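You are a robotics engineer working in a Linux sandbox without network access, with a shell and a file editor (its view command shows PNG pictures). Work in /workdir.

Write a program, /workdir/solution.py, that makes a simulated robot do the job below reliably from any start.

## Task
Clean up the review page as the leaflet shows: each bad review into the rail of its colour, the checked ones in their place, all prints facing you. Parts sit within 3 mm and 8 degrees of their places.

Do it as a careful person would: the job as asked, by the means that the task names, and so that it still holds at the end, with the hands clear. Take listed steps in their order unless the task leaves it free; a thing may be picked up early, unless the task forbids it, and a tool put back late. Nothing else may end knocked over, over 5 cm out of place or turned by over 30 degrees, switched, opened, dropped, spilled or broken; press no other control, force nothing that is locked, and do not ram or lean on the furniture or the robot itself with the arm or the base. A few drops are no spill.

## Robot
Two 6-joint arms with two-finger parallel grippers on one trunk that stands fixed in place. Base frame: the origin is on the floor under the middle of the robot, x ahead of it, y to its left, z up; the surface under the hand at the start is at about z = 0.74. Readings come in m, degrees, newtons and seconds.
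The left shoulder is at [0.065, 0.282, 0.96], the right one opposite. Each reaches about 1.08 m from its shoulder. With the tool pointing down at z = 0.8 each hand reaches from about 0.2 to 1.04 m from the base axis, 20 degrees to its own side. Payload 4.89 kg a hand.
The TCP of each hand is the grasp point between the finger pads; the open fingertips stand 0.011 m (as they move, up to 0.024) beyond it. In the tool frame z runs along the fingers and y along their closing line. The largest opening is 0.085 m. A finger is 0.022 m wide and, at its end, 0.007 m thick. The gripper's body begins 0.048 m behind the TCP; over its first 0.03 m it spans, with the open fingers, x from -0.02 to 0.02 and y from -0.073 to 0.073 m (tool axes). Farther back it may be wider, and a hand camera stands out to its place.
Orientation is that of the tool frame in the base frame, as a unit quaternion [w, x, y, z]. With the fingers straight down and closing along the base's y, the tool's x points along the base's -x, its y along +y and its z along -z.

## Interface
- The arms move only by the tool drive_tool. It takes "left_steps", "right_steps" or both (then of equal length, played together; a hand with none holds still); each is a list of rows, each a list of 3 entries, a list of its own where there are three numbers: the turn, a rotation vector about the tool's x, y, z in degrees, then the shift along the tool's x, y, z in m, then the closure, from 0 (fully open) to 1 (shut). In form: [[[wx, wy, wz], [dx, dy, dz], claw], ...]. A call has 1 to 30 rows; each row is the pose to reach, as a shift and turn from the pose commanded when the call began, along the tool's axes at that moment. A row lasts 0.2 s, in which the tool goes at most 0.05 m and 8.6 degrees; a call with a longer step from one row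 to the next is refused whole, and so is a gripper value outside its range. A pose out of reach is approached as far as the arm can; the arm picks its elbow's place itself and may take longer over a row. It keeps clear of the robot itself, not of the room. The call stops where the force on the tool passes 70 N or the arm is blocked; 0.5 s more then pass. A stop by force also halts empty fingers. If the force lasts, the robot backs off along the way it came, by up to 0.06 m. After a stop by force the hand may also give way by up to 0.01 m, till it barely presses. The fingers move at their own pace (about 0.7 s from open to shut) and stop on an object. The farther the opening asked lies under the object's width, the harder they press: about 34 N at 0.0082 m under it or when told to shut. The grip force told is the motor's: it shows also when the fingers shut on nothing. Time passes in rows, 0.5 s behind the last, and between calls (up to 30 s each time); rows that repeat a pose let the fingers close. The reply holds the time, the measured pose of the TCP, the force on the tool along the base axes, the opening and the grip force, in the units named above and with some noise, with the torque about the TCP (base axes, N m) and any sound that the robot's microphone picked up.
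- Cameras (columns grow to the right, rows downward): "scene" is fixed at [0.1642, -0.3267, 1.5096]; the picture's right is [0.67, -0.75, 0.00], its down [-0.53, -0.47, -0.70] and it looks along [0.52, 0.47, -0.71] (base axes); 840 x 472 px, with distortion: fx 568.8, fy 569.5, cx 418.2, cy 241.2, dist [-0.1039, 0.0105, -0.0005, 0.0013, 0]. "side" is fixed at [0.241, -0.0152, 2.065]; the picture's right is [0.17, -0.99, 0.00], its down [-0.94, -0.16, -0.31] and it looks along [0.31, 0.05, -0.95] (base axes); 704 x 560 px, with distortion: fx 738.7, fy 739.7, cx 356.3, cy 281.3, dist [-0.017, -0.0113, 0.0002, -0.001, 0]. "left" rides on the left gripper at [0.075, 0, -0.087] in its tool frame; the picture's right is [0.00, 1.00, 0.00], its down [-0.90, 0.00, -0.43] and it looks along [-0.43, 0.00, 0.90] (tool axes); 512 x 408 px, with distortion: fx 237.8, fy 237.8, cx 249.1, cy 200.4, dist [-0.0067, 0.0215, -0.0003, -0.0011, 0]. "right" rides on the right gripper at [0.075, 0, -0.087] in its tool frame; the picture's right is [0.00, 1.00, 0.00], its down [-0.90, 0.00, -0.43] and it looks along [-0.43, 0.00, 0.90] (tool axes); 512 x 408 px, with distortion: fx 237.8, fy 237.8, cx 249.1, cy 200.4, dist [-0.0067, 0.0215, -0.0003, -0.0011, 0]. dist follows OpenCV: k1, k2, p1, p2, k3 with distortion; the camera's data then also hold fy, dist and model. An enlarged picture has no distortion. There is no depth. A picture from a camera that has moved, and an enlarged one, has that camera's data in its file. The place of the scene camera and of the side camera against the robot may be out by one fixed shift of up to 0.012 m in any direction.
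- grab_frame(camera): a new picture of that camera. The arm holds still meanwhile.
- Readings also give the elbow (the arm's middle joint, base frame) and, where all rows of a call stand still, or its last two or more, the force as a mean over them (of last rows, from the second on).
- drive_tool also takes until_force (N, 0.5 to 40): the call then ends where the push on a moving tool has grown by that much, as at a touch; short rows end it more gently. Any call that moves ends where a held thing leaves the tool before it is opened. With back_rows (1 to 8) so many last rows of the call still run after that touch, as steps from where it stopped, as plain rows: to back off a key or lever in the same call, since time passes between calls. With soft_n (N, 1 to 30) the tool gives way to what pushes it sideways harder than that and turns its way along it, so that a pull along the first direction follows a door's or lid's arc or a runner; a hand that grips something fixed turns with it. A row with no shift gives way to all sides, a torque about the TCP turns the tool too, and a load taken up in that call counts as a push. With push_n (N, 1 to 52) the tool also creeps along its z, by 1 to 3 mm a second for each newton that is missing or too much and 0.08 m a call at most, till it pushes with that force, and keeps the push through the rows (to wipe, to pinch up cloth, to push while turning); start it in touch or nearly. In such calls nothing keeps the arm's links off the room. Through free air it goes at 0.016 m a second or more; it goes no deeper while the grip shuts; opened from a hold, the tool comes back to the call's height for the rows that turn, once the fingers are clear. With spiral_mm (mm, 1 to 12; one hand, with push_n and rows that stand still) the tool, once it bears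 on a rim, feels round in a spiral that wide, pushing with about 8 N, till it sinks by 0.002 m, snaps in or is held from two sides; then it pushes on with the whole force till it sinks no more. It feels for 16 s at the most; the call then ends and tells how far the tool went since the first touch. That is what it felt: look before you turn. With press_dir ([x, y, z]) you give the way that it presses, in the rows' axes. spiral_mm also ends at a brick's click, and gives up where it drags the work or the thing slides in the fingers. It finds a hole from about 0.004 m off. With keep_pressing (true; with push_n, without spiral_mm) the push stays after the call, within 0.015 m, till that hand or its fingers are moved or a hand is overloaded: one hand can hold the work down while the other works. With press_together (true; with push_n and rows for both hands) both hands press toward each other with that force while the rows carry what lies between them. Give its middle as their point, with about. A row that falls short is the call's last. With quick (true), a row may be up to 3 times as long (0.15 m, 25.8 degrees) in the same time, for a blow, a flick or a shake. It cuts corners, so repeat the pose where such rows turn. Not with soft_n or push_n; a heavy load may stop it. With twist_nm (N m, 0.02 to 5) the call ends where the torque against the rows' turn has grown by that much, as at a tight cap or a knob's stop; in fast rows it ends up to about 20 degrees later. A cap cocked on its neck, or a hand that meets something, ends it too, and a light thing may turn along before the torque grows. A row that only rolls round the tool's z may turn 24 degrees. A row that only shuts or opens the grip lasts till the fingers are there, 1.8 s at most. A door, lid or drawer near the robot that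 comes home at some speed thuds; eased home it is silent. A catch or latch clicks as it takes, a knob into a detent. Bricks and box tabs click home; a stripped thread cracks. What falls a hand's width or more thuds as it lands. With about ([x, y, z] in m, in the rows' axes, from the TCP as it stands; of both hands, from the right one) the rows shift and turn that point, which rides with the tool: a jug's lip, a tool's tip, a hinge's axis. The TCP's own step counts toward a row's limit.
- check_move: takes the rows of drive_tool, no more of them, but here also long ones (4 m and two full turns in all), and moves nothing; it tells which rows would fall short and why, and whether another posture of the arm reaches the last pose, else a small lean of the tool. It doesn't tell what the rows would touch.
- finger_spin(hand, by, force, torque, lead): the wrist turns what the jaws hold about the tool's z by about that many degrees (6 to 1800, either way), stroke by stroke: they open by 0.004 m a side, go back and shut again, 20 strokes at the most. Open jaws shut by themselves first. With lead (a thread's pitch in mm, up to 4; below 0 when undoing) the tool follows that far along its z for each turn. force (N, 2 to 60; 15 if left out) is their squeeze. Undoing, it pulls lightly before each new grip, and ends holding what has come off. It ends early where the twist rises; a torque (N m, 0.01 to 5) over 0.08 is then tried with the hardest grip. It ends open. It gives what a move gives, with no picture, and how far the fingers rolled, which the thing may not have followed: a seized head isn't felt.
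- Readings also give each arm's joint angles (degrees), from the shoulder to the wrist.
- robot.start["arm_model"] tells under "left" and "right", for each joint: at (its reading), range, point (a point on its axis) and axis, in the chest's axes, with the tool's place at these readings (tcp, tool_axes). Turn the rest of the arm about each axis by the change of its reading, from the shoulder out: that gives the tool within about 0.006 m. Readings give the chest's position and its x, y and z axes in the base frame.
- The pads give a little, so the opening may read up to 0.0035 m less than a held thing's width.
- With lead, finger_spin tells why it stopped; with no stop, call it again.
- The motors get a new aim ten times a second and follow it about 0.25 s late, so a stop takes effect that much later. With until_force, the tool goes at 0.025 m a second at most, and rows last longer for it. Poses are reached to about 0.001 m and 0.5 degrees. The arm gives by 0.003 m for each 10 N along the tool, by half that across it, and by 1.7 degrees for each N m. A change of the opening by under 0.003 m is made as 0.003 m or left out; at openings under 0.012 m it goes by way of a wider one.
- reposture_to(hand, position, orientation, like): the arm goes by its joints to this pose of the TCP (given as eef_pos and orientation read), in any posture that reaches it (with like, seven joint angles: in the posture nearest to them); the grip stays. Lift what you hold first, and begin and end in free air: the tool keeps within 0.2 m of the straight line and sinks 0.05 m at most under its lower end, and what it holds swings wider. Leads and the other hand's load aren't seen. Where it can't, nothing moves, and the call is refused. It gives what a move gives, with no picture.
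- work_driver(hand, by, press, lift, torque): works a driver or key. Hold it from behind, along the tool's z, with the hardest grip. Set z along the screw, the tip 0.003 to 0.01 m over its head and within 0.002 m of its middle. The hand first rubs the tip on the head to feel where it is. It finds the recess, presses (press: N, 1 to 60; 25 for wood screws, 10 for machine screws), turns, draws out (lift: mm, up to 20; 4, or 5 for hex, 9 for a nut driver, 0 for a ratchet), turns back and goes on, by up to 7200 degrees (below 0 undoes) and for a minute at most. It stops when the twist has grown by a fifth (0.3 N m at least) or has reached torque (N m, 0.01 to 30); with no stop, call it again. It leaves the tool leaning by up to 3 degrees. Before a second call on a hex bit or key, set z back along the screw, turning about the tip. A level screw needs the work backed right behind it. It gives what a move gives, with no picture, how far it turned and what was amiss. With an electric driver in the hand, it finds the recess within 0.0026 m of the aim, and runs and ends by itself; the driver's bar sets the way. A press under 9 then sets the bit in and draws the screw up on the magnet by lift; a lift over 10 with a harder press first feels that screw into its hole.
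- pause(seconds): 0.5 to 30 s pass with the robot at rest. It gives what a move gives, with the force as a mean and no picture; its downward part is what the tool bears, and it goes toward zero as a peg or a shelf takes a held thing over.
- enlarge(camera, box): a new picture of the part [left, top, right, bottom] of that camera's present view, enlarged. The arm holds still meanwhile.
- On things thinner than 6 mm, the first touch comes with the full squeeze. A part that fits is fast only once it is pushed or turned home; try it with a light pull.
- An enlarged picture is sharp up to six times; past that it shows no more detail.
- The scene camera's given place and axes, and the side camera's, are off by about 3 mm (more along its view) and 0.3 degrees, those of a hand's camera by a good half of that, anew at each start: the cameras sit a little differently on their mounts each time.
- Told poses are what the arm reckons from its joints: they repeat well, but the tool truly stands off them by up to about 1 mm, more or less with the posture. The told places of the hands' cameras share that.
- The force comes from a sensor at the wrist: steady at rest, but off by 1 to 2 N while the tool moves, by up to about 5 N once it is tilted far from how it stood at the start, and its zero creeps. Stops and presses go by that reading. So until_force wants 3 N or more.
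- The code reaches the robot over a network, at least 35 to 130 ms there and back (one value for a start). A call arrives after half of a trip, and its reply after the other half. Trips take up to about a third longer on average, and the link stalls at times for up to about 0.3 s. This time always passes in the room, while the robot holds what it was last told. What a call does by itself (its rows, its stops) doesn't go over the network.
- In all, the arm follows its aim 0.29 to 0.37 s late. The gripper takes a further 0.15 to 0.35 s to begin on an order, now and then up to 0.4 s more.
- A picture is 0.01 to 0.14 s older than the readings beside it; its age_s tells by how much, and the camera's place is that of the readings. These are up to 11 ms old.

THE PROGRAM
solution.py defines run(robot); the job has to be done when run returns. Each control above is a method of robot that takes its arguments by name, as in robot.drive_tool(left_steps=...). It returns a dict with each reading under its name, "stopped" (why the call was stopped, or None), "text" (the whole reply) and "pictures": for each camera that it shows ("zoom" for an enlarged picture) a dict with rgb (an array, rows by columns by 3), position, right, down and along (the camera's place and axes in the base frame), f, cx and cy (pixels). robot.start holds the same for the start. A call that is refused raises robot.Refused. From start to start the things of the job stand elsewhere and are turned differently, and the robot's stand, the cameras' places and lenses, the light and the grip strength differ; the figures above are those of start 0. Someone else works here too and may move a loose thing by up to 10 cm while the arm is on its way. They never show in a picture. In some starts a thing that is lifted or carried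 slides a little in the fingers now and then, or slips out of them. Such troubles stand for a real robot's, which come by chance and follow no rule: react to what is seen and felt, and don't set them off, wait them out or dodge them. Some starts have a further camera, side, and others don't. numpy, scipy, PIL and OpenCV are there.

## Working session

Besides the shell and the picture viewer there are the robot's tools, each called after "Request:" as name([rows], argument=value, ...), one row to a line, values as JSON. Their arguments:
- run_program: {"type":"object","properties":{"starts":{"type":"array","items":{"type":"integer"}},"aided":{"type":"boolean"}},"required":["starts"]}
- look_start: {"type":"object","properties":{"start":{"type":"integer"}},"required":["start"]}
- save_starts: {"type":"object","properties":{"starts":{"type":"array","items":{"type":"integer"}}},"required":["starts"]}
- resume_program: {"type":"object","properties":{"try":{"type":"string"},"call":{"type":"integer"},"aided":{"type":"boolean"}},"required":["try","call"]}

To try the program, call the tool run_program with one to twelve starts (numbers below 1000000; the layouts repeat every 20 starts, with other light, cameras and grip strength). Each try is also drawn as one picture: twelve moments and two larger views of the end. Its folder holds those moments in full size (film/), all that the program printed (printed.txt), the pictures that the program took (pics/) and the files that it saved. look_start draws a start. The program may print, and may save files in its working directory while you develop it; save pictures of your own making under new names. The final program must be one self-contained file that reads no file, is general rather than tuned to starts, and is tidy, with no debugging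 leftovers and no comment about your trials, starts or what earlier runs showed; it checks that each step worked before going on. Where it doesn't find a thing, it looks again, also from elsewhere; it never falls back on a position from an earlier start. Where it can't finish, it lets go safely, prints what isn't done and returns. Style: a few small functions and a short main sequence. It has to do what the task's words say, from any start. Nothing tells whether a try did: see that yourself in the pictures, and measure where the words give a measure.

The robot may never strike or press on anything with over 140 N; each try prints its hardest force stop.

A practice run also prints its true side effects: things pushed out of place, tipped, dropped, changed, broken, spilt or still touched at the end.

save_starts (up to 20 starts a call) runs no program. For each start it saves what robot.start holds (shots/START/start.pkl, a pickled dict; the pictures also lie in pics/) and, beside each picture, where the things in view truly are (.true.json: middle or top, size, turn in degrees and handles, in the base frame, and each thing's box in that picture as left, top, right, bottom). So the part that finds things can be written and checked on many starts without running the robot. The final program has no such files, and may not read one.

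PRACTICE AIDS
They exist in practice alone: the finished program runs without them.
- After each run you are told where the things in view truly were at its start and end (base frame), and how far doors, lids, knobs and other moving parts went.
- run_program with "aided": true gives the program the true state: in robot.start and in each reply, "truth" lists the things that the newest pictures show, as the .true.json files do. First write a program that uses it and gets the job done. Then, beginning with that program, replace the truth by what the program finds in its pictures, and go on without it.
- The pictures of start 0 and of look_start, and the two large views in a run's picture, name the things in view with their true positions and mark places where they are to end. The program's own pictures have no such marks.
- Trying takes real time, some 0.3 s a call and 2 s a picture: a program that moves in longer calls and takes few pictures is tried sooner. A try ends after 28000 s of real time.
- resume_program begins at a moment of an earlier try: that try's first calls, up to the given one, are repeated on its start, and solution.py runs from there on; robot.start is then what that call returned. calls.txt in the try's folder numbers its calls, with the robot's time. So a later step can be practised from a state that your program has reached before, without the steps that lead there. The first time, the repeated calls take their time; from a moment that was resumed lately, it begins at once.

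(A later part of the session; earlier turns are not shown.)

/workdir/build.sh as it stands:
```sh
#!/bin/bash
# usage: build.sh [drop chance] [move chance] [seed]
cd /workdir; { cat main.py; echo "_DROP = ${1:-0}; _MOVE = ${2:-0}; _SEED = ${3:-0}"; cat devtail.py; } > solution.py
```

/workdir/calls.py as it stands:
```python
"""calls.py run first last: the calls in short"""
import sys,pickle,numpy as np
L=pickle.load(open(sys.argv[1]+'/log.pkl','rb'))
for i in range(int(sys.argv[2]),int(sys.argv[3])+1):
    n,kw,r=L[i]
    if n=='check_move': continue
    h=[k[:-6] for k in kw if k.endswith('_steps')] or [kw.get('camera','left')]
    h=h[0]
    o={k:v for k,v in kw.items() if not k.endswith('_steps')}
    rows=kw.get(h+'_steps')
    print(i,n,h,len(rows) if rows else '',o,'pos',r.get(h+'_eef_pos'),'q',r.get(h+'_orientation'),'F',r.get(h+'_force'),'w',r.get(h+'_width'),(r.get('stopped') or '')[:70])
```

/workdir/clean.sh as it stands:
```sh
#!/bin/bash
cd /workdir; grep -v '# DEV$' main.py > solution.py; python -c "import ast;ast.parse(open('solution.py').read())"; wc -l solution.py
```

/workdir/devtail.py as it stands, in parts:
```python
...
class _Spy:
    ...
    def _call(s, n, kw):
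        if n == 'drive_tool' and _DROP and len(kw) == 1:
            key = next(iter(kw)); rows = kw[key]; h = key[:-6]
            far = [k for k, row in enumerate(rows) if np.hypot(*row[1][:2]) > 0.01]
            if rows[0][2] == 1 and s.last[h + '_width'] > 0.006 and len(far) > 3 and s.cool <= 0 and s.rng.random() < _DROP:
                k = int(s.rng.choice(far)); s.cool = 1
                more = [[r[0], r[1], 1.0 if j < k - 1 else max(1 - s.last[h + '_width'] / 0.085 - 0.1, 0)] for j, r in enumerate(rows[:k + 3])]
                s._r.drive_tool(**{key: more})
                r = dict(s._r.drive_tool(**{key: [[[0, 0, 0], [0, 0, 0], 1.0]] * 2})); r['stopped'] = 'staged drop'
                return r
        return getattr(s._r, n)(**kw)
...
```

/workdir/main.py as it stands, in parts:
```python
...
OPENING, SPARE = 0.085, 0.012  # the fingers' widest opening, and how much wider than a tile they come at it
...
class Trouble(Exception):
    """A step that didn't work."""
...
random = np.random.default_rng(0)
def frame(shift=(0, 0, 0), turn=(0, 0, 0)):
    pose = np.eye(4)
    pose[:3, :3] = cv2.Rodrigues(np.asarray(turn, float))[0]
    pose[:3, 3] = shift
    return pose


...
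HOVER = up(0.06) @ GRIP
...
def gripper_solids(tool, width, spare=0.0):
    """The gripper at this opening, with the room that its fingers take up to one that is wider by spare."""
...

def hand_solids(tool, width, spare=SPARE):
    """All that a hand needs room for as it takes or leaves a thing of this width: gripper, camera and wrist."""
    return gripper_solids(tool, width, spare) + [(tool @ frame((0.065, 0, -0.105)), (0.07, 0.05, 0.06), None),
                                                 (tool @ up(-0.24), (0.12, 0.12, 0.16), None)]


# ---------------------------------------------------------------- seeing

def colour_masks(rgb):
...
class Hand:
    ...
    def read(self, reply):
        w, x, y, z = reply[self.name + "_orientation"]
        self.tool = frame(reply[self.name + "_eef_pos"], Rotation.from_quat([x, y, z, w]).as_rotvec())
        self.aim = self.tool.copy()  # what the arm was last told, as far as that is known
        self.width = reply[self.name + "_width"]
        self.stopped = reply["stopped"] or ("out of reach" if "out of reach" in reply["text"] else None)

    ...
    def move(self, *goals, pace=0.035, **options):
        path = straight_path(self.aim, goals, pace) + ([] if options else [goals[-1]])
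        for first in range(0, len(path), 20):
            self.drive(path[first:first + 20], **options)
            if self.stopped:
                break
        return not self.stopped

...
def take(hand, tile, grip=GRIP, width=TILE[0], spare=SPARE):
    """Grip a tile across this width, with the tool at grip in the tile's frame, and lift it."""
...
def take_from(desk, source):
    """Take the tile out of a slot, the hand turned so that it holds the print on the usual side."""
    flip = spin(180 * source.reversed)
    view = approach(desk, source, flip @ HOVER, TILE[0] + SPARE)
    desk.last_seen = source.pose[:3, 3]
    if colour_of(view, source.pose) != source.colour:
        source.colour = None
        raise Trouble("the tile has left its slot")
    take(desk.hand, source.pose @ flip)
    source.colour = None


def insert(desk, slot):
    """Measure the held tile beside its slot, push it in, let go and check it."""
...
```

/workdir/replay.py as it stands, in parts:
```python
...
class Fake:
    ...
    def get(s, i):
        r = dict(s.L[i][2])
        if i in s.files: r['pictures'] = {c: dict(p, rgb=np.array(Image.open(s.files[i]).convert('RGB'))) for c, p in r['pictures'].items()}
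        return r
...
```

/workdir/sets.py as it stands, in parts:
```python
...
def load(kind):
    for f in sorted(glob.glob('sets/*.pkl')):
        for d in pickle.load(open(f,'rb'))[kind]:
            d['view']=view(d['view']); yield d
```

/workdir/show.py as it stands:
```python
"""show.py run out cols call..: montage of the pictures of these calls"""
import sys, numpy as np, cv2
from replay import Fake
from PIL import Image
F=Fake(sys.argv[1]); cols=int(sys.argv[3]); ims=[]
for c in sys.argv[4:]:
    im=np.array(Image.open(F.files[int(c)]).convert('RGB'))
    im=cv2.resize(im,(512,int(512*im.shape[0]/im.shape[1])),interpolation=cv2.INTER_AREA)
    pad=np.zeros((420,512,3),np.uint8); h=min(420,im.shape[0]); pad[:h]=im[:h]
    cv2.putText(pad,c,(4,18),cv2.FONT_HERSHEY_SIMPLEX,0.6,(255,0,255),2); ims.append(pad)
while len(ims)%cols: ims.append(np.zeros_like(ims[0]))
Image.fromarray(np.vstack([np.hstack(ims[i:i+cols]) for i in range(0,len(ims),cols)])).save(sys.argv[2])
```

```bash
cd /workdir && python tr.py runs/022_* | grep -v "^  @.*err[0-9][0-9][0-9]" | cut -c1-330 | head -60; python t_drops.py | grep "^022"; grep -h -A1 "second look" runs/022_*/out.txt
```

```text
== runs/022_start106
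find holder [ 0.655  -0.2029  0.74  ] [0.8  0.79 0.8  0.8  0.29 0.3  0.49 0.42] DROP 
  @122 v1 red [0.701, 0.156, 0.817] tilt21 err0.8 0.9/0.98 c[1.02 0.05 ] T0 [] 91 21 in in in rim in in DROP 
  @267 v1 blue [0.692, 0.11, 0.826] tilt0 err1.3 0.84/0.94 c[ 0.02 0.9 ] T0 [] 91 0 in in in in in in in staged move [ 0.03  -0.063] find holder [ 0.6551 -0.2016  0.74  ] [0.9  0.37 0.91 0.33 0.34 0.28 0.91 0.24] DROP 
  @462 v1 yellow [0.608, -0.05, 0.773] tilt90 err2.5 0.94/0.84 c[0.67 0.03 0.02 0.02] p0/22 T-6 [0.012, 0.012] -49 45 S[-0.3 -0.6 2.7] 0.0118 
  @489 v1 yellow [0.564, 0.06, 0.777] tilt0 err0.6 0.89/0.95 c[ 0.79 0.04] T0 [] 91 0 in DROP 
  @537 v1 yellow [0.564, 0.0, 0.754] tilt90 err1.1 0.98/0.93 c[0.01 0.01 ] p0/13 T9 [0.05, 0.012] -1 45 S[0.7 0.5 1.5] 0.05 
  @565 v1 yellow [0.566, 0.001, 0.777] tilt0 err1.4 0.97/0.95 c[0.85 0.03 0.04 0.01] T0 [] 0 0 in
== runs/022_start124
find holder [ 0.7311 -0.105   0.74  ] [0.86 0.85 0.85 0.85 0.34 0.34 0.31 0.53] in DROP 
  @137 v1 red [0.705, 0.137, 0.775] tilt80 err2.5 0.55/0.76 c[ 0.03 0.02] p0/0 p12/0 p28/0 !![137]the loose tile can't be got at where it lies 
  @154 v1 red [0.705, 0.137, 0.775] tilt80 err2.6 0.61/0.75 c[0.02 0.02 ] p0/0 p12/0 p28/0 !![154]the loose tile can't be got at where it lies 
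  @171 v1 red [0.705, 0.138, 0.775] tilt80 err2.1 0.44/0.77 c[0.03 0.02 ] p0/0 p12/0 p28/0 !![171]the loose tile can't be got at where it lies 
  @188 v1 red [0.704, 0.136, 0.775] tilt80 err3.3 0.56/0.81 c[ 0.03 0.02] p0/0 p12/0 p28/2 T103 [0.058, 0.026] -3 7 S[-0.3 -0.3 7.6] 0.0568 
  @215 v1 red [0.61, 0.286, 0.754] tilt90 err2.2 0.91/0.77 c[0.01 0.99 ] p0/13 T104 [0.058, 0.012] 74 45 S[ 0.5 -0.5 0.9] 0.0581 
  @244 v1 red [0.612, 0.158, 0.773] tilt90 err1.6 0.89/0.75 c[0.95 0.01 ] p0/34 T-45 [0.012, 0.012] 60 45 S[0.1 0. 1.9] 0.0119 
  @272 v1 red [0.612, 0.158, 0.776] tilt0 err2.0 0.92/0.88 c[0.02 0.89 ] T0 [] 120 0 in DROP 
  @320 v1 red [0.716, 0.275, 0.776] tilt0 err2.0 0.89/0.99 c[1.03 0.04 ] p0/4 T-28 [0.05, 0.012] 0 0 S[0.4 0.1 0.1] 0.05 
  @346 v1 red [0.612, 0.159, 0.776] tilt0 err1.7 0.91/0.97 c[0.03 1.06 ] T0 [] 90 0 in in in in in in in in in in in rim #617 stopped in row 5 (right hand): the held thing left the too !![613]the right arm's move ended early: stopped in row 5  
  @642 v2 yellow [0.673, 0.092, 0.795] tilt11 err1.8 0.98/0.99 c[ 0.04 0.8 ] T0 [] 90 11 in
== runs/022_start125
find holder [ 0.6027 -0.2466  0.74  ] [0.9  0.9  0.9  0.9  0.33 0.4  0.47 0.48] in in DROP 
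  @156 v1 red [0.685, 0.173, 0.775] tilt0 err2.1 0.63/1.0 c[ 0.09 1. ] p0/2 T-4 [0.05, 0.012] 0 0 S[ 0.2 -0.1 -0. ] 0.0502 
  @182 v1 red [0.563, 0.011, 0.776] tilt0 err1.7 0.93/0.96 c[ 0.96 0.03] T0 [] 90 0 in in in in DROP 
  @297 v1 blue [0.49, -0.0, 0.745] tilt90 err1.8 0.88/0.88 c[0.01 0.91 ] p0/43 T6 [0.05, 0.012] 0 45 S[0.4 0.1 0.9] 0.0502 
  @324 v1 blue [0.562, 0.011, 0.776] tilt0 err1.7 0.93/0.96 c[0.96 0.03 ] T0 [] 90 0 in in in in rim rim spiral staged move [-0.032 -0.046] find holder [ 0.603  -0.2471  0.74  ] [0.88 0.88 0.88 0.88 0.39 0.3  0.25 0.28] in #490 heard: thud, thud DROP 
== runs/022_start127
find holder [ 0.7008 -0.2075  0.74  ] [0.85 0.85 0.85 0.85 0.34 0.3  0.3  0.5 ] in DROP 
  @147 v2 red [0.861, -0.129, 0.743] tilt90 err3.0 0.87/0.8 c[0.01 0.01 ] p0/12 T348 [0.058, 0.012] -23 1 S[-0.1 0.1 -2.2] 0.0581 
  @187 v1 red [0.614, 0.177, 0.755] tilt90 err1.8 0.97/0.93 c[0.02 0.01 ] p0/26 T69 [0.05, 0.011] 0 45 S[-0.3 0. 1.5] 0.05 
  @216 v1 red [0.612, 0.062, 0.777] tilt0 err0.7 0.93/0.81 c[1.  0.04 0.04 0.02] T0 [] -30 0 in in in in in in rim in in rim in in in #499 heard: thud, thud DROP 
  @569 v13 yellow [0.587, 0.24, 0.81] tilt0 err62.3 -0.03/0.17 !![577]the lost yellow tile can't be found 
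022_start106 520 S [-0.109 -0.061] 0.925 [-0.137 -0.059] 0.7543
022_start124 617 N [-0.105 -0.063] 0.924 [-0.076 -0.066] 0.7954
022_start125 280 S [-0.111  0.073] 0.924 [-0.138  0.001] 0.7755
022_start125 490 S [-0.108 -0.019] 0.926 None None
022_start127 499 S [-0.108 -0.   ] 0.925 None None
second look
leaflet [0.901 0.159] 2.3 0.8
```

```bash
cd /workdir && python - <<'EOF'
s=open('main.py').read()
def rep(a,b):
    global s
    assert s.count(a)==1,(s.count(a),a)
    s=s.replace(a,b)
rep('''    """Take the tile out of a slot, the hand turned so that it holds the print on the usual side."""''',
'''    """Take the tile out of a slot; if it faces away, turn it round there, low down and far from the table's edge."""''')
rep('''    take(desk.hand, source.pose @ flip)
    source.colour = None
''','''    take(desk.hand, source.pose @ flip)
    source.colour = None
    if source.reversed and not desk.hand.move(source.pose @ flip @ HOVER, source.pose @ HOVER):
        raise Trouble(f"the tile couldn't be turned round: {desk.hand.stopped}")
''')
open('main.py','w').write(s)
d=open('devtail.py').read()
d=d.replace('''            if rows[0][2] == 1 and s.last[h + '_width'] > 0.006 and len(far) > 3 and s.cool <= 0 and s.rng.random() < _DROP:''',
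'''            chance = _DROP
            if not far and len(rows) == 20: far = [k for k, row in enumerate(rows) if abs(row[0][2]) > 20]; chance = globals().get('_TURN', 0)
            if rows[0][2] == 1 and s.last[h + '_width'] > 0.006 and len(far) > 3 and s.cool <= 0 and s.rng.random() < chance:''')
open('devtail.py','w').write(d)
EOF
sed -i 's/_SEED = ${3:-0}"/_SEED = ${3:-0}; _TURN = ${4:-0}"/' build.sh; ./build.sh 0.001 0 7 1.0; grep -n "^_DROP" solution.py; python -c "import solution"
```

```text
1141:_DROP = 0.001; _MOVE = 0; _SEED = 7; _TURN = 1.0
1146:_DROP = globals().get('_DROP', 0)      # chance of a staged drop per carry
```

Request:
run_program(starts=[125,127,129,130,135], aided=true)

```text
start 125: the program ran to its end; ended at 701 s after 477 calls; force stops 0; side effects: none; picture: runs/023_start125/film.png
truly, at the start (base frame, m): fake review tile middle [0.625, 0.071, 0.789], turned -90.0 degrees; spam tile middle [0.625, 0.009, 0.789], turned -90.0 degrees; complaint tile middle [0.625, -0.053, 0.789], turned -90.0 degrees; spam tile middle [0.7, 0.102, 0.811], turned -90.0 degrees; complaint tile middle [0.7, 0.04, 0.811], turned -90.0 degrees; fake review tile middle [0.7, -0.022, 0.811], turned -90.0 degrees; spam tile middle [0.7, -0.084, 0.811], turned -90.0 degrees; five-star tile middle [0.54, -0.21, 0.781], turned -96.0 degrees; four-star tile middle [0.533, -0.271, 0.781], turned -96.0 degrees; four-star tile middle [0.607, -0.217, 0.781], turned 84.0 degrees; five-star tile middle [0.601, -0.278, 0.781], turned -96.0 degrees; five-star tile middle [0.678, -0.193, 0.781], turned -96.0 degrees; four-star tile middle [0.672, -0.254, 0.781], turned -96.0 degrees; five-star tile middle [0.666, -0.316, 0.781],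 turned 84.0 degrees; tile holder middle [0.604, -0.247, 0.754], turned -96.0 degrees; leaflet middle [0.881, -0.038, 0.873], turned -90.0 degrees
truly, at the end (base frame, m): fake review tile middle [0.655, 0.217, 0.799], turned -90.0 degrees; spam tile middle [0.723, 0.186, 0.815], turned -90.0 degrees; complaint tile middle [0.587, 0.217, 0.783], turned -90.0 degrees; spam tile middle [0.723, 0.31, 0.815], turned -90.0 degrees; complaint tile middle [0.587, 0.279, 0.783], turned -90.0 degrees; fake review tile middle [0.655, 0.279, 0.799], turned -90.0 degrees; spam tile middle [0.723, 0.248, 0.815], turned -90.0 degrees; five-star tile middle [0.7, 0.102, 0.811], turned -90.0 degrees; four-star tile middle [0.625, 0.071, 0.789], turned -90.0 degrees; four-star tile middle [0.625, 0.009, 0.789], turned -90.0 degrees; five-star tile middle [0.7, 0.04, 0.811], turned -90.0 degrees; five-star tile middle [0.7, -0.022, 0.811], turned -90.0 degrees; four-star tile middle [0.625, -0.053, 0.789], turned -90.0 degrees; five-star tile middle [0.7, -0.084, 0.811], turned -90.0 degrees; caddy middle [0.57, 0.57, 0.757], turned -90.0 degrees; face plate middle [0.613, -0.685, 0.764], turned -90.0 degrees
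troubles 2 staged 4 pushes 16 cpu 35 | Done: all tiles sit in their places.

start 127: the program ran to its end; ended at 697 s after 480 calls; force stops 0; side effects: none; picture: runs/023_start127/film.png
truly, at the start (base frame, m): fake review tile middle [0.675, 0.121, 0.789], turned -90.0 degrees; spam tile middle [0.675, 0.059, 0.789], turned -90.0 degrees; complaint tile middle [0.675, -0.003, 0.789], turned -90.0 degrees; spam tile middle [0.75, 0.152, 0.811], turned -90.0 degrees; complaint tile middle [0.75, 0.09, 0.811], turned -90.0 degrees; fake review tile middle [0.75, 0.028, 0.811], turned -90.0 degrees; spam tile middle [0.75, -0.034, 0.811], turned -90.0 degrees; five-star tile middle [0.634, -0.175, 0.781], turned -91.0 degrees; four-star tile middle [0.632, -0.237, 0.781], turned -91.0 degrees; four-star tile middle [0.702, -0.177, 0.781], turned 89.0 degrees; five-star tile middle [0.7, -0.239, 0.781], turned -91.0 degrees; five-star tile middle [0.77, -0.148, 0.781], turned -91.0 degrees; four-star tile middle [0.769, -0.21, 0.781], turned -91.0 degrees; five-star tile middle [0.767, -0.272, 0.781], turned 89.0 degrees; tile holder middle [0.701, -0.208, 0.754], turned -91.0 degrees; leaflet middle [0.974, 0.062, 0.873], turned -84.0 degrees
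truly, at the end (base frame, m): fake review tile middle [0.705, 0.267, 0.799], turned -90.0 degrees; spam tile middle [0.773, 0.236, 0.815], turned -90.0 degrees; complaint tile middle [0.637, 0.267, 0.783], turned -90.0 degrees; spam tile middle [0.773, 0.36, 0.815], turned -90.0 degrees; complaint tile middle [0.637, 0.329, 0.783], turned -90.0 degrees; fake review tile middle [0.705, 0.329, 0.799], turned -90.0 degrees; spam tile middle [0.773, 0.299, 0.815], turned -90.0 degrees; five-star tile middle [0.749, 0.152, 0.811], turned -90.0 degrees; four-star tile middle [0.675, 0.122, 0.789], turned -90.0 degrees; four-star tile middle [0.675, 0.059, 0.789], turned -90.0 degrees; five-star tile middle [0.75, 0.09, 0.811], turned -90.0 degrees; five-star tile middle [0.75, 0.028, 0.811], turned -90.0 degrees; four-star tile middle [0.675, -0.003, 0.789], turned -90.0 degrees; five-star tile middle [0.75, -0.033, 0.811], turned -90.0 degrees; caddy middle [0.62, 0.62, 0.757], turned -90.0 degrees; face plate middle [0.663, -0.635, 0.764], turned -90.0 degrees
troubles 2 staged 4 pushes 16 cpu 35 | Done: all tiles sit in their places.

start 129: the program ran to its end; ended at 876 s after 569 calls; force stops 0; side effects: none; picture: runs/023_start129/film.png
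truly, at the start (base frame, m): fake review tile middle [0.575, 0.071, 0.789], turned -90.0 degrees; spam tile middle [0.575, 0.009, 0.789], turned -90.0 degrees; complaint tile middle [0.575, -0.053, 0.789], turned -90.0 degrees; spam tile middle [0.65, 0.102, 0.811], turned -90.0 degrees; complaint tile middle [0.65, 0.04, 0.811], turned -90.0 degrees; fake review tile middle [0.65, -0.022, 0.811], turned -90.0 degrees; spam tile middle [0.65, -0.084, 0.811], turned -90.0 degrees; five-star tile middle [0.529, -0.22, 0.781], turned -88.0 degrees; four-star tile middle [0.531, -0.282, 0.781], turned -88.0 degrees; four-star tile middle [0.597, -0.218, 0.781], turned 92.0 degrees; five-star tile middle [0.599, -0.28, 0.781], turned -88.0 degrees; five-star tile middle [0.664, -0.185, 0.781], turned -88.0 degrees; four-star tile middle [0.666, -0.247, 0.781], turned -88.0 degrees; five-star tile middle [0.668, -0.309, 0.781], turned 92.0 degrees; tile holder middle [0.598, -0.249, 0.754], turned -88.0 degrees; leaflet middle [0.829, 0.005, 0.873], turned -92.0 degrees
truly, at the end (base frame, m): fake review tile middle [0.605, 0.217, 0.799], turned -90.0 degrees; spam tile middle [0.673, 0.187, 0.815], turned -90.0 degrees; complaint tile middle [0.537, 0.217, 0.783], turned -90.0 degrees; spam tile middle [0.673, 0.31, 0.815], turned -90.0 degrees; complaint tile middle [0.537, 0.28, 0.783], turned -90.0 degrees; fake review tile middle [0.605, 0.279, 0.799], turned -90.0 degrees; spam tile middle [0.673, 0.248, 0.815], turned -90.0 degrees; five-star tile middle [0.65, 0.102, 0.811], turned -90.0 degrees; four-star tile middle [0.575, 0.071, 0.789], turned -90.0 degrees; four-star tile middle [0.575, 0.009, 0.789], turned -90.0 degrees; five-star tile middle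 [0.65, 0.04, 0.811], turned -90.0 degrees; five-star tile middle [0.65, -0.022, 0.811], turned -90.0 degrees; four-star tile middle [0.575, -0.053, 0.789], turned -90.0 degrees; five-star tile middle [0.65, -0.083, 0.811], turned -90.0 degrees; caddy middle [0.52, 0.57, 0.757], turned -90.0 degrees; face plate middle [0.563, -0.685, 0.764], turned -90.0 degrees
troubles 3 staged 4 pushes 16 cpu 56 | Done: all tiles sit in their places.

start 130: the program ran to its end; ended at 683 s after 483 calls; force stops 0; side effects: none; picture: runs/023_start130/film.png
truly, at the start (base frame, m): fake review tile middle [0.675, 0.171, 0.789], turned -90.0 degrees; spam tile middle [0.675, 0.109, 0.789], turned -90.0 degrees; complaint tile middle [0.675, 0.047, 0.789], turned -90.0 degrees; spam tile middle [0.75, 0.202, 0.811], turned -90.0 degrees; complaint tile middle [0.75, 0.14, 0.811], turned -90.0 degrees; fake review tile middle [0.75, 0.078, 0.811], turned -90.0 degrees; spam tile middle [0.75, 0.016, 0.811], turned -90.0 degrees; five-star tile middle [0.642, -0.125, 0.781], turned -92.0 degrees; four-star tile middle [0.64, -0.187, 0.781], turned -92.0 degrees; four-star tile middle [0.71, -0.128, 0.781], turned 88.0 degrees; five-star tile middle [0.708, -0.19, 0.781], turned -92.0 degrees; five-star tile middle [0.779, -0.099, 0.781], turned -92.0 degrees; four-star tile middle [0.777, -0.161, 0.781], turned -92.0 degrees; five-star tile middle [0.774, -0.223, 0.781], turned 88.0 degrees; tile holder middle [0.709, -0.159, 0.754], turned -92.0 degrees; leaflet middle [0.971, 0.219, 0.873], turned -83.0 degrees
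truly, at the end (base frame, m): fake review tile middle [0.705, 0.317, 0.799], turned -90.0 degrees; spam tile middle [0.773, 0.286, 0.815], turned -90.0 degrees; complaint tile middle [0.637, 0.317, 0.783], turned -90.0 degrees; spam tile middle [0.773, 0.41, 0.815], turned -90.0 degrees; complaint tile middle [0.637, 0.379, 0.783], turned -90.0 degrees; fake review tile middle [0.705, 0.379, 0.799], turned -90.0 degrees; spam tile middle [0.773, 0.348, 0.815], turned -90.0 degrees; five-star tile middle [0.75, 0.201, 0.811], turned -90.0 degrees; four-star tile middle [0.675, 0.171, 0.789], turned -90.0 degrees; four-star tile middle [0.675, 0.109, 0.789], turned -90.0 degrees; five-star tile middle [0.75, 0.14, 0.811], turned -90.0 degrees; five-star tile middle [0.75, 0.078, 0.811], turned -90.0 degrees; four-star tile middle [0.675, 0.047, 0.789], turned -90.0 degrees; five-star tile middle [0.75, 0.016, 0.811], turned -90.0 degrees; face plate middle [0.663, -0.585, 0.764], turned -90.0 degrees; caddy middle [0.62, 0.67, 0.757], turned -90.0 degrees
troubles 2 staged 4 pushes 16 cpu 37 | Done: all tiles sit in their places.

start 135: the program ran to its end; ended at 1090 s after 689 calls; force stops 0; side effects: none; picture: runs/023_start135/film.png
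truly, at the start (base frame, m): fake review tile middle [0.625, 0.121, 0.789], turned -90.0 degrees; spam tile middle [0.625, 0.059, 0.789], turned -90.0 degrees; complaint tile middle [0.625, -0.003, 0.789], turned -90.0 degrees; spam tile middle [0.7, 0.152, 0.811], turned -90.0 degrees; complaint tile middle [0.7, 0.09, 0.811], turned -90.0 degrees; fake review tile middle [0.7, 0.028, 0.811], turned -90.0 degrees; spam tile middle [0.7, -0.034, 0.811], turned -90.0 degrees; five-star tile middle [0.544, -0.183, 0.781], turned -88.0 degrees; four-star tile middle [0.547, -0.245, 0.781], turned -88.0 degrees; four-star tile middle [0.612, -0.18, 0.781], turned 92.0 degrees; five-star tile middle [0.615, -0.242, 0.781], turned -88.0 degrees; five-star tile middle [0.679, -0.147, 0.781], turned -88.0 degrees; four-star tile middle [0.681, -0.208, 0.781], turned -88.0 degrees; five-star tile middle [0.684, -0.27, 0.781], turned 92.0 degrees; tile holder middle [0.613, -0.211, 0.754], turned -88.0 degrees; leaflet middle [0.93, 0.168, 0.873], turned -101.0 degrees
truly, at the end (base frame, m): fake review tile middle [0.655, 0.267, 0.799], turned -90.0 degrees; spam tile middle [0.723, 0.236, 0.815], turned -90.0 degrees; complaint tile middle [0.587, 0.267, 0.783], turned -90.0 degrees; spam tile middle [0.723, 0.36, 0.815], turned -90.0 degrees; complaint tile middle [0.587, 0.329, 0.783], turned -91.0 degrees; fake review tile middle [0.655, 0.329, 0.799], turned -90.0 degrees; spam tile middle [0.723, 0.298, 0.815], turned -90.0 degrees; five-star tile middle [0.7, 0.152, 0.811], turned -90.0 degrees; four-star tile middle [0.625, 0.121, 0.789], turned -90.0 degrees; four-star tile middle [0.625, 0.059, 0.789], turned -90.0 degrees; five-star tile middle [0.7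, 0.09, 0.811], turned -90.0 degrees; five-star tile middle [0.7, 0.028, 0.811], turned -90.0 degrees; four-star tile middle [0.625, -0.003, 0.789], turned -90.0 degrees; five-star tile middle [0.7, -0.034, 0.811], turned -90.0 degrees; caddy middle [0.57, 0.62, 0.757], turned -90.0 degrees; face plate middle [0.613, -0.635, 0.764], turned -90.0 degrees
troubles 6 staged 4 pushes 14 cpu 84 | Done: all tiles sit in their places.
```

```bash
cd /workdir && python tr.py runs/023_* | cut -c1-330 | head -60; grep -h doubtful runs/02[23]_*/out.txt | sort | uniq -c
```

```text
== runs/023_start125
find holder [ 0.6028 -0.2471  0.74  ] [0.89 0.9  0.89 0.89 0.32 0.69 0.47 0.53] in in in in in in in in in in DROP 
  @339 v1 green [0.665, -0.314, 0.796] tilt0 err1.4 0.93/0.94 c[0.04 0.06 0.06 1.48] T0 [] 38 0 rim in rim in DROP 
  @424 v1 yellow [0.607, -0.214, 0.796] tilt0 err1.3 0.95/0.95 c[0.04 0.03 0.88 0.04] T0 [] -6 0 in in
== runs/023_start127
find holder [ 0.7008 -0.2078  0.74  ] [0.85 0.86 0.86 0.85 0.31 0.31 0.29 0.48] in in in in rim in in in in in in DROP 
  @349 v1 green [0.767, -0.271, 0.797] tilt0 err0.2 0.9/0.87 c[0.04 1.58 0.03 0.05] T0 [] 8 1 in in DROP 
  @418 v1 yellow [0.701, -0.176, 0.797] tilt0 err0.3 0.95/0.86 c[0.02 0.05 0.02 0.84] T0 [] -19 1 in rim in
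== runs/023_start129
find holder [ 0.5995 -0.2492  0.74  ] [0.86 0.86 0.85 0.85 0.28 0.29 0.48 0.49] in in in in in rim rim spiral in #267 heard: thud #267 stopped in row 14 (left hand): the held thing left the too !![261]the left arm's move ended early: stopped in row 14  
  @284 v1 green [0.612, 0.078, 0.777] tilt0 err1.3 0.83/0.93 c[ 1.65 0.06] p0/22 T-28 [0.05, 0.011] 0 0 S[-0. 0.2 -0.1] 0.05 
  @310 v1 green [0.515, 0.008, 0.777] tilt0 err1.4 0.86/0.97 c[ 0.03 1.46] T0 [] 91 0 in in in find holder [ 0.5998 -0.2489  0.74  ] [0.89 0.89 0.89 0.89 0.3  0.27 0.3  0.27] DROP 
  @412 v1 green [0.667, -0.307, 0.797] tilt0 err1.5 0.94/0.94 c[0.05 0.03 ] p0/80 T-58 [0.012, 0.012] -74 30 S[0.6 0.1 1. ] 0.012 
  @439 v1 green [0.515, 0.008, 0.777] tilt0 err1.0 0.9/0.99 c[ 1.55 0.04] T0 [] 90 0 in in DROP 
  @509 v1 yellow [0.599, -0.218, 0.797] tilt0 err1.4 0.94/0.89 c[0.89 0.03 0.04 0.02] T0 [] 4 0 in rim in
== runs/023_start130
find holder [ 0.7079 -0.1589  0.74  ] [0.84 0.84 0.83 0.84 0.22 0.31 0.48 0.48] in in in in in in in in rim in in DROP 
  @351 v1 green [0.777, -0.226, 0.796] tilt0 err0.8 0.94/0.95 c[0.02 0.05 0.03 1.46] T0 [] -48 0 in in DROP 
  @421 v1 yellow [0.711, -0.127, 0.797] tilt0 err0.6 0.96/0.95 c[0.01 0.03 0.03 0.72] T0 [] -35 0 rim in in
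== runs/023_start135
find holder [ 0.6129 -0.2102  0.74  ] [0.8  0.8  0.8  0.8  0.25 0.26 0.43 0.44] #94 heard: thud #94 stopped in row 9 (left hand): the held thing left the tool; !![88]the left arm's move ended early: stopped in row 9 ( 
  @111 v1 red [0.693, 0.324, 0.777] tilt0 err1.0 0.81/0.94 c[1.21 0.06 ] p0/6 T-25 [0.05, 0.012] 0 0 S[ 0.2 -0.3 0.6] 0.05 
  @137 v1 red [0.562, 0.061, 0.777] tilt0 err1.2 0.92/0.99 c[1.01 0.03 ] T0 [] 90 0 in in in in in in in in in in DROP 
  @390 v1 green [0.683, -0.269, 0.797] tilt0 err1.3 0.87/0.88 c[0.05 0.04 1.6 0.05] T0 [] 8 0 #397 heard: thud #397 stopped in row 15 (right hand): the held thing left the to !![390]the right arm's move ended early: stopped in row 15 
  @414 v1 green [0.667, -0.034, 0.777] tilt0 err1.0 0.89/0.96 c[1.4 0.07 ] p0/8 T-28 [0.05, 0.012] -1 0 S[ 0.4 -0.1 0.2] 0.05 
  @440 v1 green [0.563, 0.06, 0.777] tilt0 err1.5 0.86/0.91 c[0.05 1.35 ] T0 [] 90 0 #448 heard: thud #448 stopped in row 7 (right hand): the held thing left the too !![440]the right arm's move ended early: stopped in row 7  
  @465 v1 green [0.545, 0.016, 0.754] tilt102 err1.2 0.97/0.91 c[0.03 0.03 ] p0/70 T3 [0.05, 0.012] -15 33 S[-0.1 -0.3 0.5] 0.05 
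  @492 v1 green [0.563, 0.061, 0.776] tilt180 err1.5 0.92/0.98 c[1.36 0.04 0.05 0.15] p0/48 T57 [0.012, 0.012] -1 45 !![492]the fingers met something on their way round the ti 
  @512 v1 green [0.563, 0.062, 0.776] tilt180 err1.5 0.89/0.96 c[0.05 0.08 1.39 0.04] p0/48 T57 [0.012, 0.012] 0 45 S[-0.2 0.5 0.4] 0.012 
  @539 v1 green [0.564, 0.062, 0.774] tilt90 err0.7 0.92/0.88 c[1.44 0.05 0.05 0.05] p0/44 T-46 [0.012, 0.012] 0 45 S[ 0.1 -0.3 0.1] 0.012 
  @566 v1 green [0.562, 0.06, 0.777] tilt0 err1.5 0.85/0.96 c[1.36 0.04 ] T0 [] 90 0 in in DROP 
  @636 v1 yellow [0.613, -0.179, 0.797] tilt0 err1.1 0.97/0.87 c[0.03 0.07 0.03 0.64] T0 [] 48 1 in in
     11 doubtful 0
```

```bash
cd /workdir && python calls.py runs/023_start135 484 502; grep -n "loose green" runs/023_start135/out.txt | tail -4 | cut -c1-250; python - <<'EOF'
import pickle,numpy as np
L=pickle.load(open('runs/023_start135/log.pkl','rb'))
for i in (492,512):
    for t in L[i][2].get('truth',[]):
        if t['name'].startswith('five') and t['centre'][0]<0.6 and t['centre'][1]>0: print(i,{k:v for k,v in t.items() if k not in('box',)})
EOF
python show.py runs/023_start135 /tmp/a.png 3 486 489 492 506 509 512
```

```text
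484 enlarge right  {'camera': 'right', 'box': [163, 159, 333, 295]} pos None q None F None w None 
486 drive_tool right 13 {} pos [0.4855, 0.0714, 0.9251] q [0.001, -0.002, 1.0, 0.003] F [0.2, -0.6, 0.6] w 0.0848 
487 grab_frame right  {'camera': 'right'} pos None q None F None w None 
488 enlarge right  {'camera': 'right', 'box': [162, 160, 332, 296]} pos None q None F None w None 
490 drive_tool right 13 {} pos [0.5657, 0.1516, 0.9244] q [-0.001, 0.708, 0.706, -0.003] F [0.0, -0.7, 0.6] w 0.0848 
491 grab_frame right  {'camera': 'right'} pos None q None F None w None 
492 enlarge right  {'camera': 'right', 'box': [164, 160, 334, 296]} pos None q None F None w None 
494 drive_tool right 19 {} pos [0.6014, 0.0611, 0.925] q [-0.379, 0.008, 0.925, -0.004] F [1.4, 0.1, 2.0] w 0.0237 
495 drive_tool right 12 {'until_force': 12} pos [0.6017, 0.0617, 0.8166] q [-0.375, 0.008, 0.927, 0.002] F [0.7, -0.7, 7.6] w 0.0237 
496 drive_tool right 7 {'until_force': 6} pos [0.6008, 0.0623, 0.8162] q [-0.372, 0.007, 0.928, 0.001] F [0.5, 0.9, 4.2] w 0.0237 stopped in row 2 (right hand): the force on the tool changed by as muc
497 drive_tool right 5 {} pos [0.6041, 0.0624, 0.9234] q [-0.384, 0.004, 0.923, -0.005] F [1.4, 0.2, 1.9] w 0.0237 
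499 drive_tool right 19 {} pos [0.5435, 0.0618, 0.9654] q [-0.001, -0.706, 0.708, 0.002] F [-0.4, -0.5, 0.1] w 0.0853 
500 grab_frame right  {'camera': 'right'} pos None q None F None w None 
502 drive_tool right 4 {} pos [0.5651, -0.0078, 0.9245] q [0.003, -0.706, 0.708, -0.001] F [-0.2, 0.1, 0.7] w 0.0848 
313:  loose green [0.566 0.071 0.765] [0.5629 0.0614 0.7756] [[-0.01, -1.0, 0.01], [-1.0, 0.01, -0.0], [0.0, -0.01, -1.0]] 0.92 0.98
326:  loose green [0.566 0.072 0.765] [0.5628 0.0618 0.7757] [[0.0, 1.0, 0.0], [-1.0, 0.0, 0.0], [0.0, -0.0, 1.0]] 0.89 0.96
340:  loose green [0.566 0.071 0.765] [0.5638 0.0615 0.7735] [[-0.01, -1.0, -0.0], [-0.01, -0.0, 1.0], [-1.0, 0.01, -0.01]] 0.92 0.88
354:  loose green [0.567 0.072 0.765] [0.5623 0.0603 0.7767] [[1.0, 0.0, 0.0], [-0.0, 1.0, -0.0], [-0.0, 0.0, 1.0]] 0.85 0.96
492 {'name': 'five-star tile', 'centre': [0.563, 0.061, 0.777], 'size': [0.05, 0.012, 0.058], 'yaw': 0.0, 'tilt': 180, 'foot_top_z': [0.748, 0.806]}
512 {'name': 'five-star tile', 'centre': [0.563, 0.061, 0.777], 'size': [0.05, 0.012, 0.058], 'yaw': 0.0, 'tilt': 180, 'foot_top_z': [0.748, 0.806]}Traceback (most recent call last):
  File "/workdir/show.py", line 7, in <module>
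    im=np.array(Image.open(F.files[int(c)]).convert('RGB'))
                           ~~~~~~~^^^^^^^^
KeyError: 486
```

View /tmp/a.png

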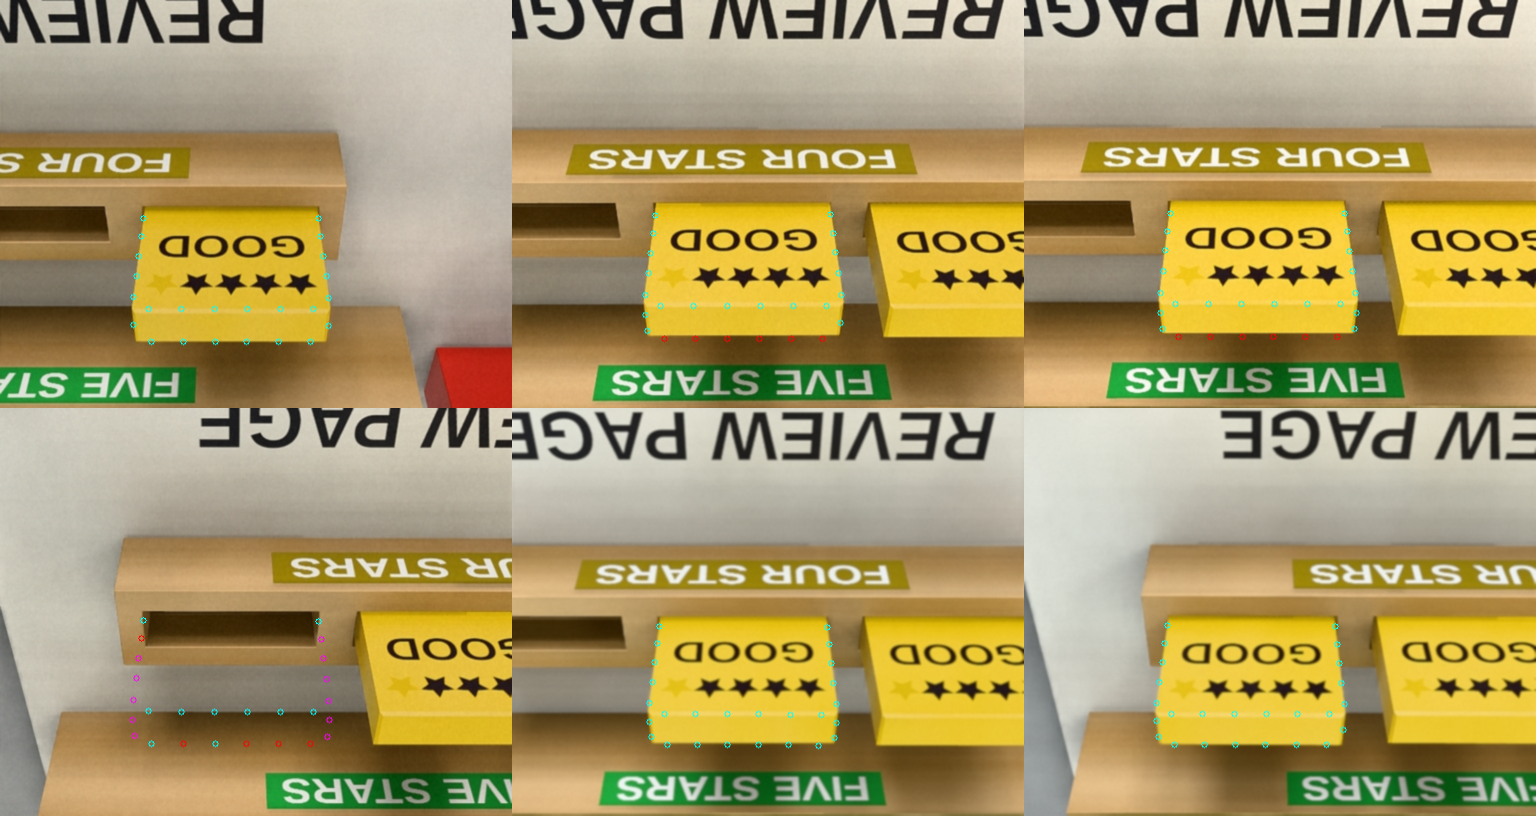

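```bash
cd /workdir && python - <<'EOF'
import pickle,numpy as np,glob,os
L=pickle.load(open('runs/023_start135/log.pkl','rb'))
for i in (494,495,496,497,514,515,516,517):
    n,kw,r=L[i]
    if n=='drive_tool': print(i,r['right_eef_pos'],r['right_orientation'],r['right_force'],r['right_moment'],r['right_joint angles'],r['right_elbow'])
EOF
grep -c "met something" runs/01[4-9]*/out.txt runs/02*/out.txt | grep -v ":0"; ls runs/023_start135/film | head -20; cat runs/023_start135/calls.txt | sed -n 492,500p | cut -c1-150
```

```text
494 [0.6014, 0.0611, 0.925] [-0.379, 0.008, 0.925, -0.004] [1.4, 0.1, 2.0] [-0.03, 0.0, 0.05] [25.1, 64.1, 0.0, 23.2, 45.5, 72.7, 19.5] [0.4031, -0.251, 1.1449]
495 [0.6017, 0.0617, 0.8166] [-0.375, 0.008, 0.927, 0.002] [0.7, -0.7, 7.6] [0.07, -0.56, -0.02] [25.1, 65.6, 0.0, 36.1, 60.7, 72.5, 19.3] [0.4081, -0.2499, 1.1359]
496 [0.6008, 0.0623, 0.8162] [-0.372, 0.007, 0.928, 0.001] [0.5, 0.9, 4.2] [-0.08, -0.26, 0.11] [25.1, 65.2, 0.0, 36.8, 61.4, 72.5, 19.5] [0.406, -0.2501, 1.1381]
497 [0.6041, 0.0624, 0.9234] [-0.384, 0.004, 0.923, -0.005] [1.4, 0.2, 1.9] [-0.02, 0.01, 0.04] [25.1, 66.2, 0.0, 19.4, 43.2, 72.8, 18.9] [0.4089, -0.249, 1.1319]
514 [0.5241, 0.0617, 0.9245] [0.385, 0.001, 0.923, 0.002] [-1.9, -1.0, -1.1] [0.11, -0.33, 0.11] [45.0, 29.1, 0.0, 109.6, 174.4, 120.0, 35.3] [0.2011, -0.269, 1.3311]
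515 [0.5247, 0.0621, 0.8137] [0.381, 0.001, 0.925, 0.001] [-1.7, -0.1, -0.3] [-0.01, -0.25, 0.0] [44.9, 42.1, 0.0, 110.3, 187.6, 119.8, 35.4] [0.257, -0.214, 1.275]
516 [0.5598, 0.0617, 0.7787] [0.381, 0.001, 0.925, 0.0] [-1.5, -0.2, -1.1] [0.0, -0.32, 0.01] [42.4, 48.1, 0.0, 106.1, 190.4, 118.3, 33.0] [0.2889, -0.2021, 1.244]
517 [0.5598, 0.0617, 0.7785] [0.385, 0.001, 0.923, 0.002] [-1.8, -0.2, -0.4] [0.0, -0.27, 0.01] [42.4, 48.3, 0.0, 106.1, 191.2, 118.5, 32.9] [0.2899, -0.201, 1.243]
runs/015_start116/out.txt:1
runs/015_start119/out.txt:1
runs/016_start122/out.txt:14
runs/023_start135/out.txt:1
00_0s.png
01_43s.png
02_77s.png
03_130s.png
04_183s.png
05_257s.png
06_366s.png
07_504s.png
08_658s.png
09_820s.png
10_959s.png
11_1090s.png
492 744.8 s grab_frame
493 744.9 s enlarge
494 749.4 s check_move
495 754.9 s drive_tool
496 760.1 s drive_tool
497 761.3 s drive_tool
498 763.0 s drive_tool
499 763.1 s check_move
500 767.6 s drive_tool
```

```bash
cd /workdir && cat t_plan.py | head -60; cp main.py main_v5.py; (timeout 280 python t_plan.py 1 24 2>&1 | tail -8)
```

```text
import io,contextlib
import main,replay,sys,numpy as np,time
from main import *
F=replay.Fake('runs/014_start19'); rng=np.random.default_rng(int(sys.argv[1]))
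d=Desk(F); d.page.pose=frame((0.65,0.059,0.74)); d.holder.pose=frame((0.5927,-0.2,0.74))@spin(-5); d.leaflet.pose=frame((0.79,0.03,0.74))@spin(-6)
def settle(S):
    """A crude rest: random tilt, lowered until it touches, then pushed downhill."""
    p=d.page.pose@frame((rng.uniform(-0.17,0.07),rng.uniform(-0.3,0.34),0.15))@frame(turn=Rotation.random(random_state=rng).as_rotvec())
    free=lambda q: clearance([(q,TILE,None)],S)>0
    if not free(p): return None
    for st in np.geomspace(0.006,0.0002,1500):
        q=frame(rng.normal(0,st,3)-(0,0,st))@p@frame(turn=rng.normal(0,st*30,3))
        if q[2,3]<p[2,3] and free(q): p=q
    return p
for n in range(int(sys.argv[2])):
    for s in d.slots: s.colour=('red' if rng.random()<0.55 else None)
    S=d.solids(); p=settle(S)
    if p is None: continue
    loc=inv(d.page.pose)@p; chain=[]; t=time.time(); tile=p
    for k in range(6):
        skew=0
        with contextlib.redirect_stdout(io.StringIO()): P=next(filter(None,plans_for(d,[tile],d.page.slots[0])),None)
        if not P:
            W=ways_out(d,tile)
            if not W: chain.append('STUCK'); break
            sh=W[0][1]@inv(W[0][0]); chain.append(f'drag{(sh[:2,3]*1000).round()}'); tile=sh@tile
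            while clearance([(up(-0.0005)@tile,TILE,None)],S)>0: tile=up(-0.0005)@tile
            continue
        cost,hold,goal=P[0]; tl,grip=hold[:2]
        if grip is GRIP: chain.append('in'); break
        chain.append(f'{cost:.0f}/w{hold[2]*1000:.0f}/t{tilt(tl@grip):.0f}/n{len(P)}'+(f'/s{skew}' if skew else '')); tile=goal
    if 'drag' in str(chain) or 'STUCK' in chain: print(n,loc[:3,3].round(3),'up',loc[2,:3].round(1),' '.join(chain),round(time.time()-t),flush=True)
8 [-0.064  0.138  0.014] up [ 1. -0.  0.] drag[-77. -21.] 210/w50/t45/n6 94/w12/t60/n32 -45/w12/t45/n36 in 4
16 [-0.053  0.13   0.014] up [1. 0. 0.] drag[-87. -23.] 177/w58/t30/n14 -45/w12/t45/n36 in 4
```

```bash
cd /workdir && python - <<'EOF'
s=open('main.py').read()
old=s[s.index('def hand_solids('):s.index('# ---------------------------------------------------------------- seeing')]
new='''def hand_solids(tool, width, spare=SPARE):
    """All that a hand needs room for as it takes or leaves a thing of this width: gripper, mount, camera and wrist."""
    boxes = [((0, 0, -0.119), (0.106, 0.13, 0.082)), ((0.065, 0, -0.105), (0.07, 0.05, 0.06)),
             ((0, 0, -0.24), (0.12, 0.12, 0.16))]
    return gripper_solids(tool, width, spare) + [(tool @ frame(middle), size, None) for middle, size in boxes]


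'''
open('main.py','w').write(s.replace(old,new))
EOF
sed 's/^import main,replay/import main_v5 as main,replay/; s/^from main import/from main_v5 import/' t_plan.py > t_plan_old.py
(timeout 560 python t_plan.py 2 110 > /tmp/p_new.out 2>&1 & timeout 560 python t_plan_old.py 2 110 > /tmp/p_old.out 2>&1; wait); echo new; cat /tmp/p_new.out; echo old; cat /tmp/p_old.out
```

```text
new
91 [-0.051 -0.132  0.014] up [ 1. -0. -0.] drag[-90.   0.] 179/w58/t30/n15 -45/w12/t45/n22 in 4
100 [-0.074  0.144  0.014] up [-1. -0.  0.] drag[-69. -40.] 108/w58/t45/n14 -45/w12/t45/n26 in 4
old
91 [-0.051 -0.132  0.014] up [ 1. -0. -0.] drag[-90.   0.] 179/w58/t30/n15 -45/w12/t45/n22 in 4
100 [-0.074  0.144  0.014] up [-1. -0.  0.] drag[-69. -40.] 108/w58/t45/n14 -45/w12/t45/n26 in 4
```

```bash
cd /workdir && ./clean.sh && python lint.py; grep -n "print(" solution.py; grep -n "open(\|pickle\|truth\|DEV" solution.py; awk 'length>120' solution.py; grep -n "#" solution.py | grep -v "# ------" | cut -c1-170; ls runs/023_start135
```

```text
1118 solution.py
unused global run
unused fn run
1073:            print("Trouble:", trouble)
1116:            print("Given up:", trouble)
1118:    print("Not done: places for tiles in " + ", ".join(undone) if undone else "Done: all tiles sit in their places.")
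9:# Sizes of the parts in metres. A part's x runs through a tile from its print to its back, z is up.
12:# The boxes that a tile, with its bevelled edges, looks like between the fingers and from the front.
16:# Plates: middle (x, y) and size (x, y). Rails: x, y, height, slots, own colour, colour of the tiles due there.
17:# The page's rails stand in the order of the leaflet's steps.
24:FREE_SPOTS = [(-0.137, 0.0), (-0.137, -0.06), (-0.137, 0.06), (-0.135, 0.115), (-0.115, 0.135)]  # on the page
26:MAY_SHOW = {"wood": ("orange", "yellow"), "drawings": tuple(HUES)}  # besides things of the colour itself
27:PRINTED = 0.12  # least contrast of a printed face
29:IN_FRONT = (0.65, 0.16)  # where the search for the page begins
30:SHOULDER = np.array([0.065, 0.282, 0.96])  # the left one
32:OPENING, SPARE = 0.085, 0.012  # the fingers' widest opening, and how much wider than a tile they come at it
33:APPROACH = 0.05  # the last stretch to a grip, along the fingers
34:MOST_TILT, MOST_HEADING = 61, 125  # of the tool, in degrees
35:HANDLINGS, TROUBLES, SEARCHES = 16, 7, 3  # at most: for one slot, for one slot, for one lost tile
122:GRIP = tool_at((0, 0, 0.019), 90)  # in a tile's frame: the usual hold, from above by its faces
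123:EDGE_GRIP = tool_at((0, 0, 0.028), 0)  # from above by its side edges
126:FLIPS = [np.eye(4)] + [spin(180, axis) for axis in range(3)]  # the turns that leave a tile's shape as it is
130:# A solid is a box: (pose, size, its colour or finish if that can be taken for a tile's).
417:    spread = (0.001, 0.005, 0.005, 0.03, 0.005, 0.005)  # it can only move along the finger pads
439:    spread = (0.0001, 0.001, 0.004, 0.03, 0.03, 0.03)  # the slot leaves it little play
531:        self.mount = np.eye(4)  # from the camera's told pose to its true one
532:        self.obstacles = []  # what stands higher than the hand travels
533:        self.held = None  # the pose of the tile last taken, in the tool's frame
539:        self.aim = self.tool.copy()  # what the arm was last told, as far as that is known
626:        self.last_seen = np.array(IN_FRONT)  # where a tile last left a hand
627:        self.searches = dict.fromkeys(HUES, 0)  # how often a lost tile of each colour was searched for in vain
628:        self.failed = []  # poses of the tool in which a loose tile couldn't be taken
940:                unseen = axis == 0 and abs(yaw) > 90  # its print would face away
calls.txt
film
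film.png
log.pkl
out.txt
pics
printed.txt
solution.py
```

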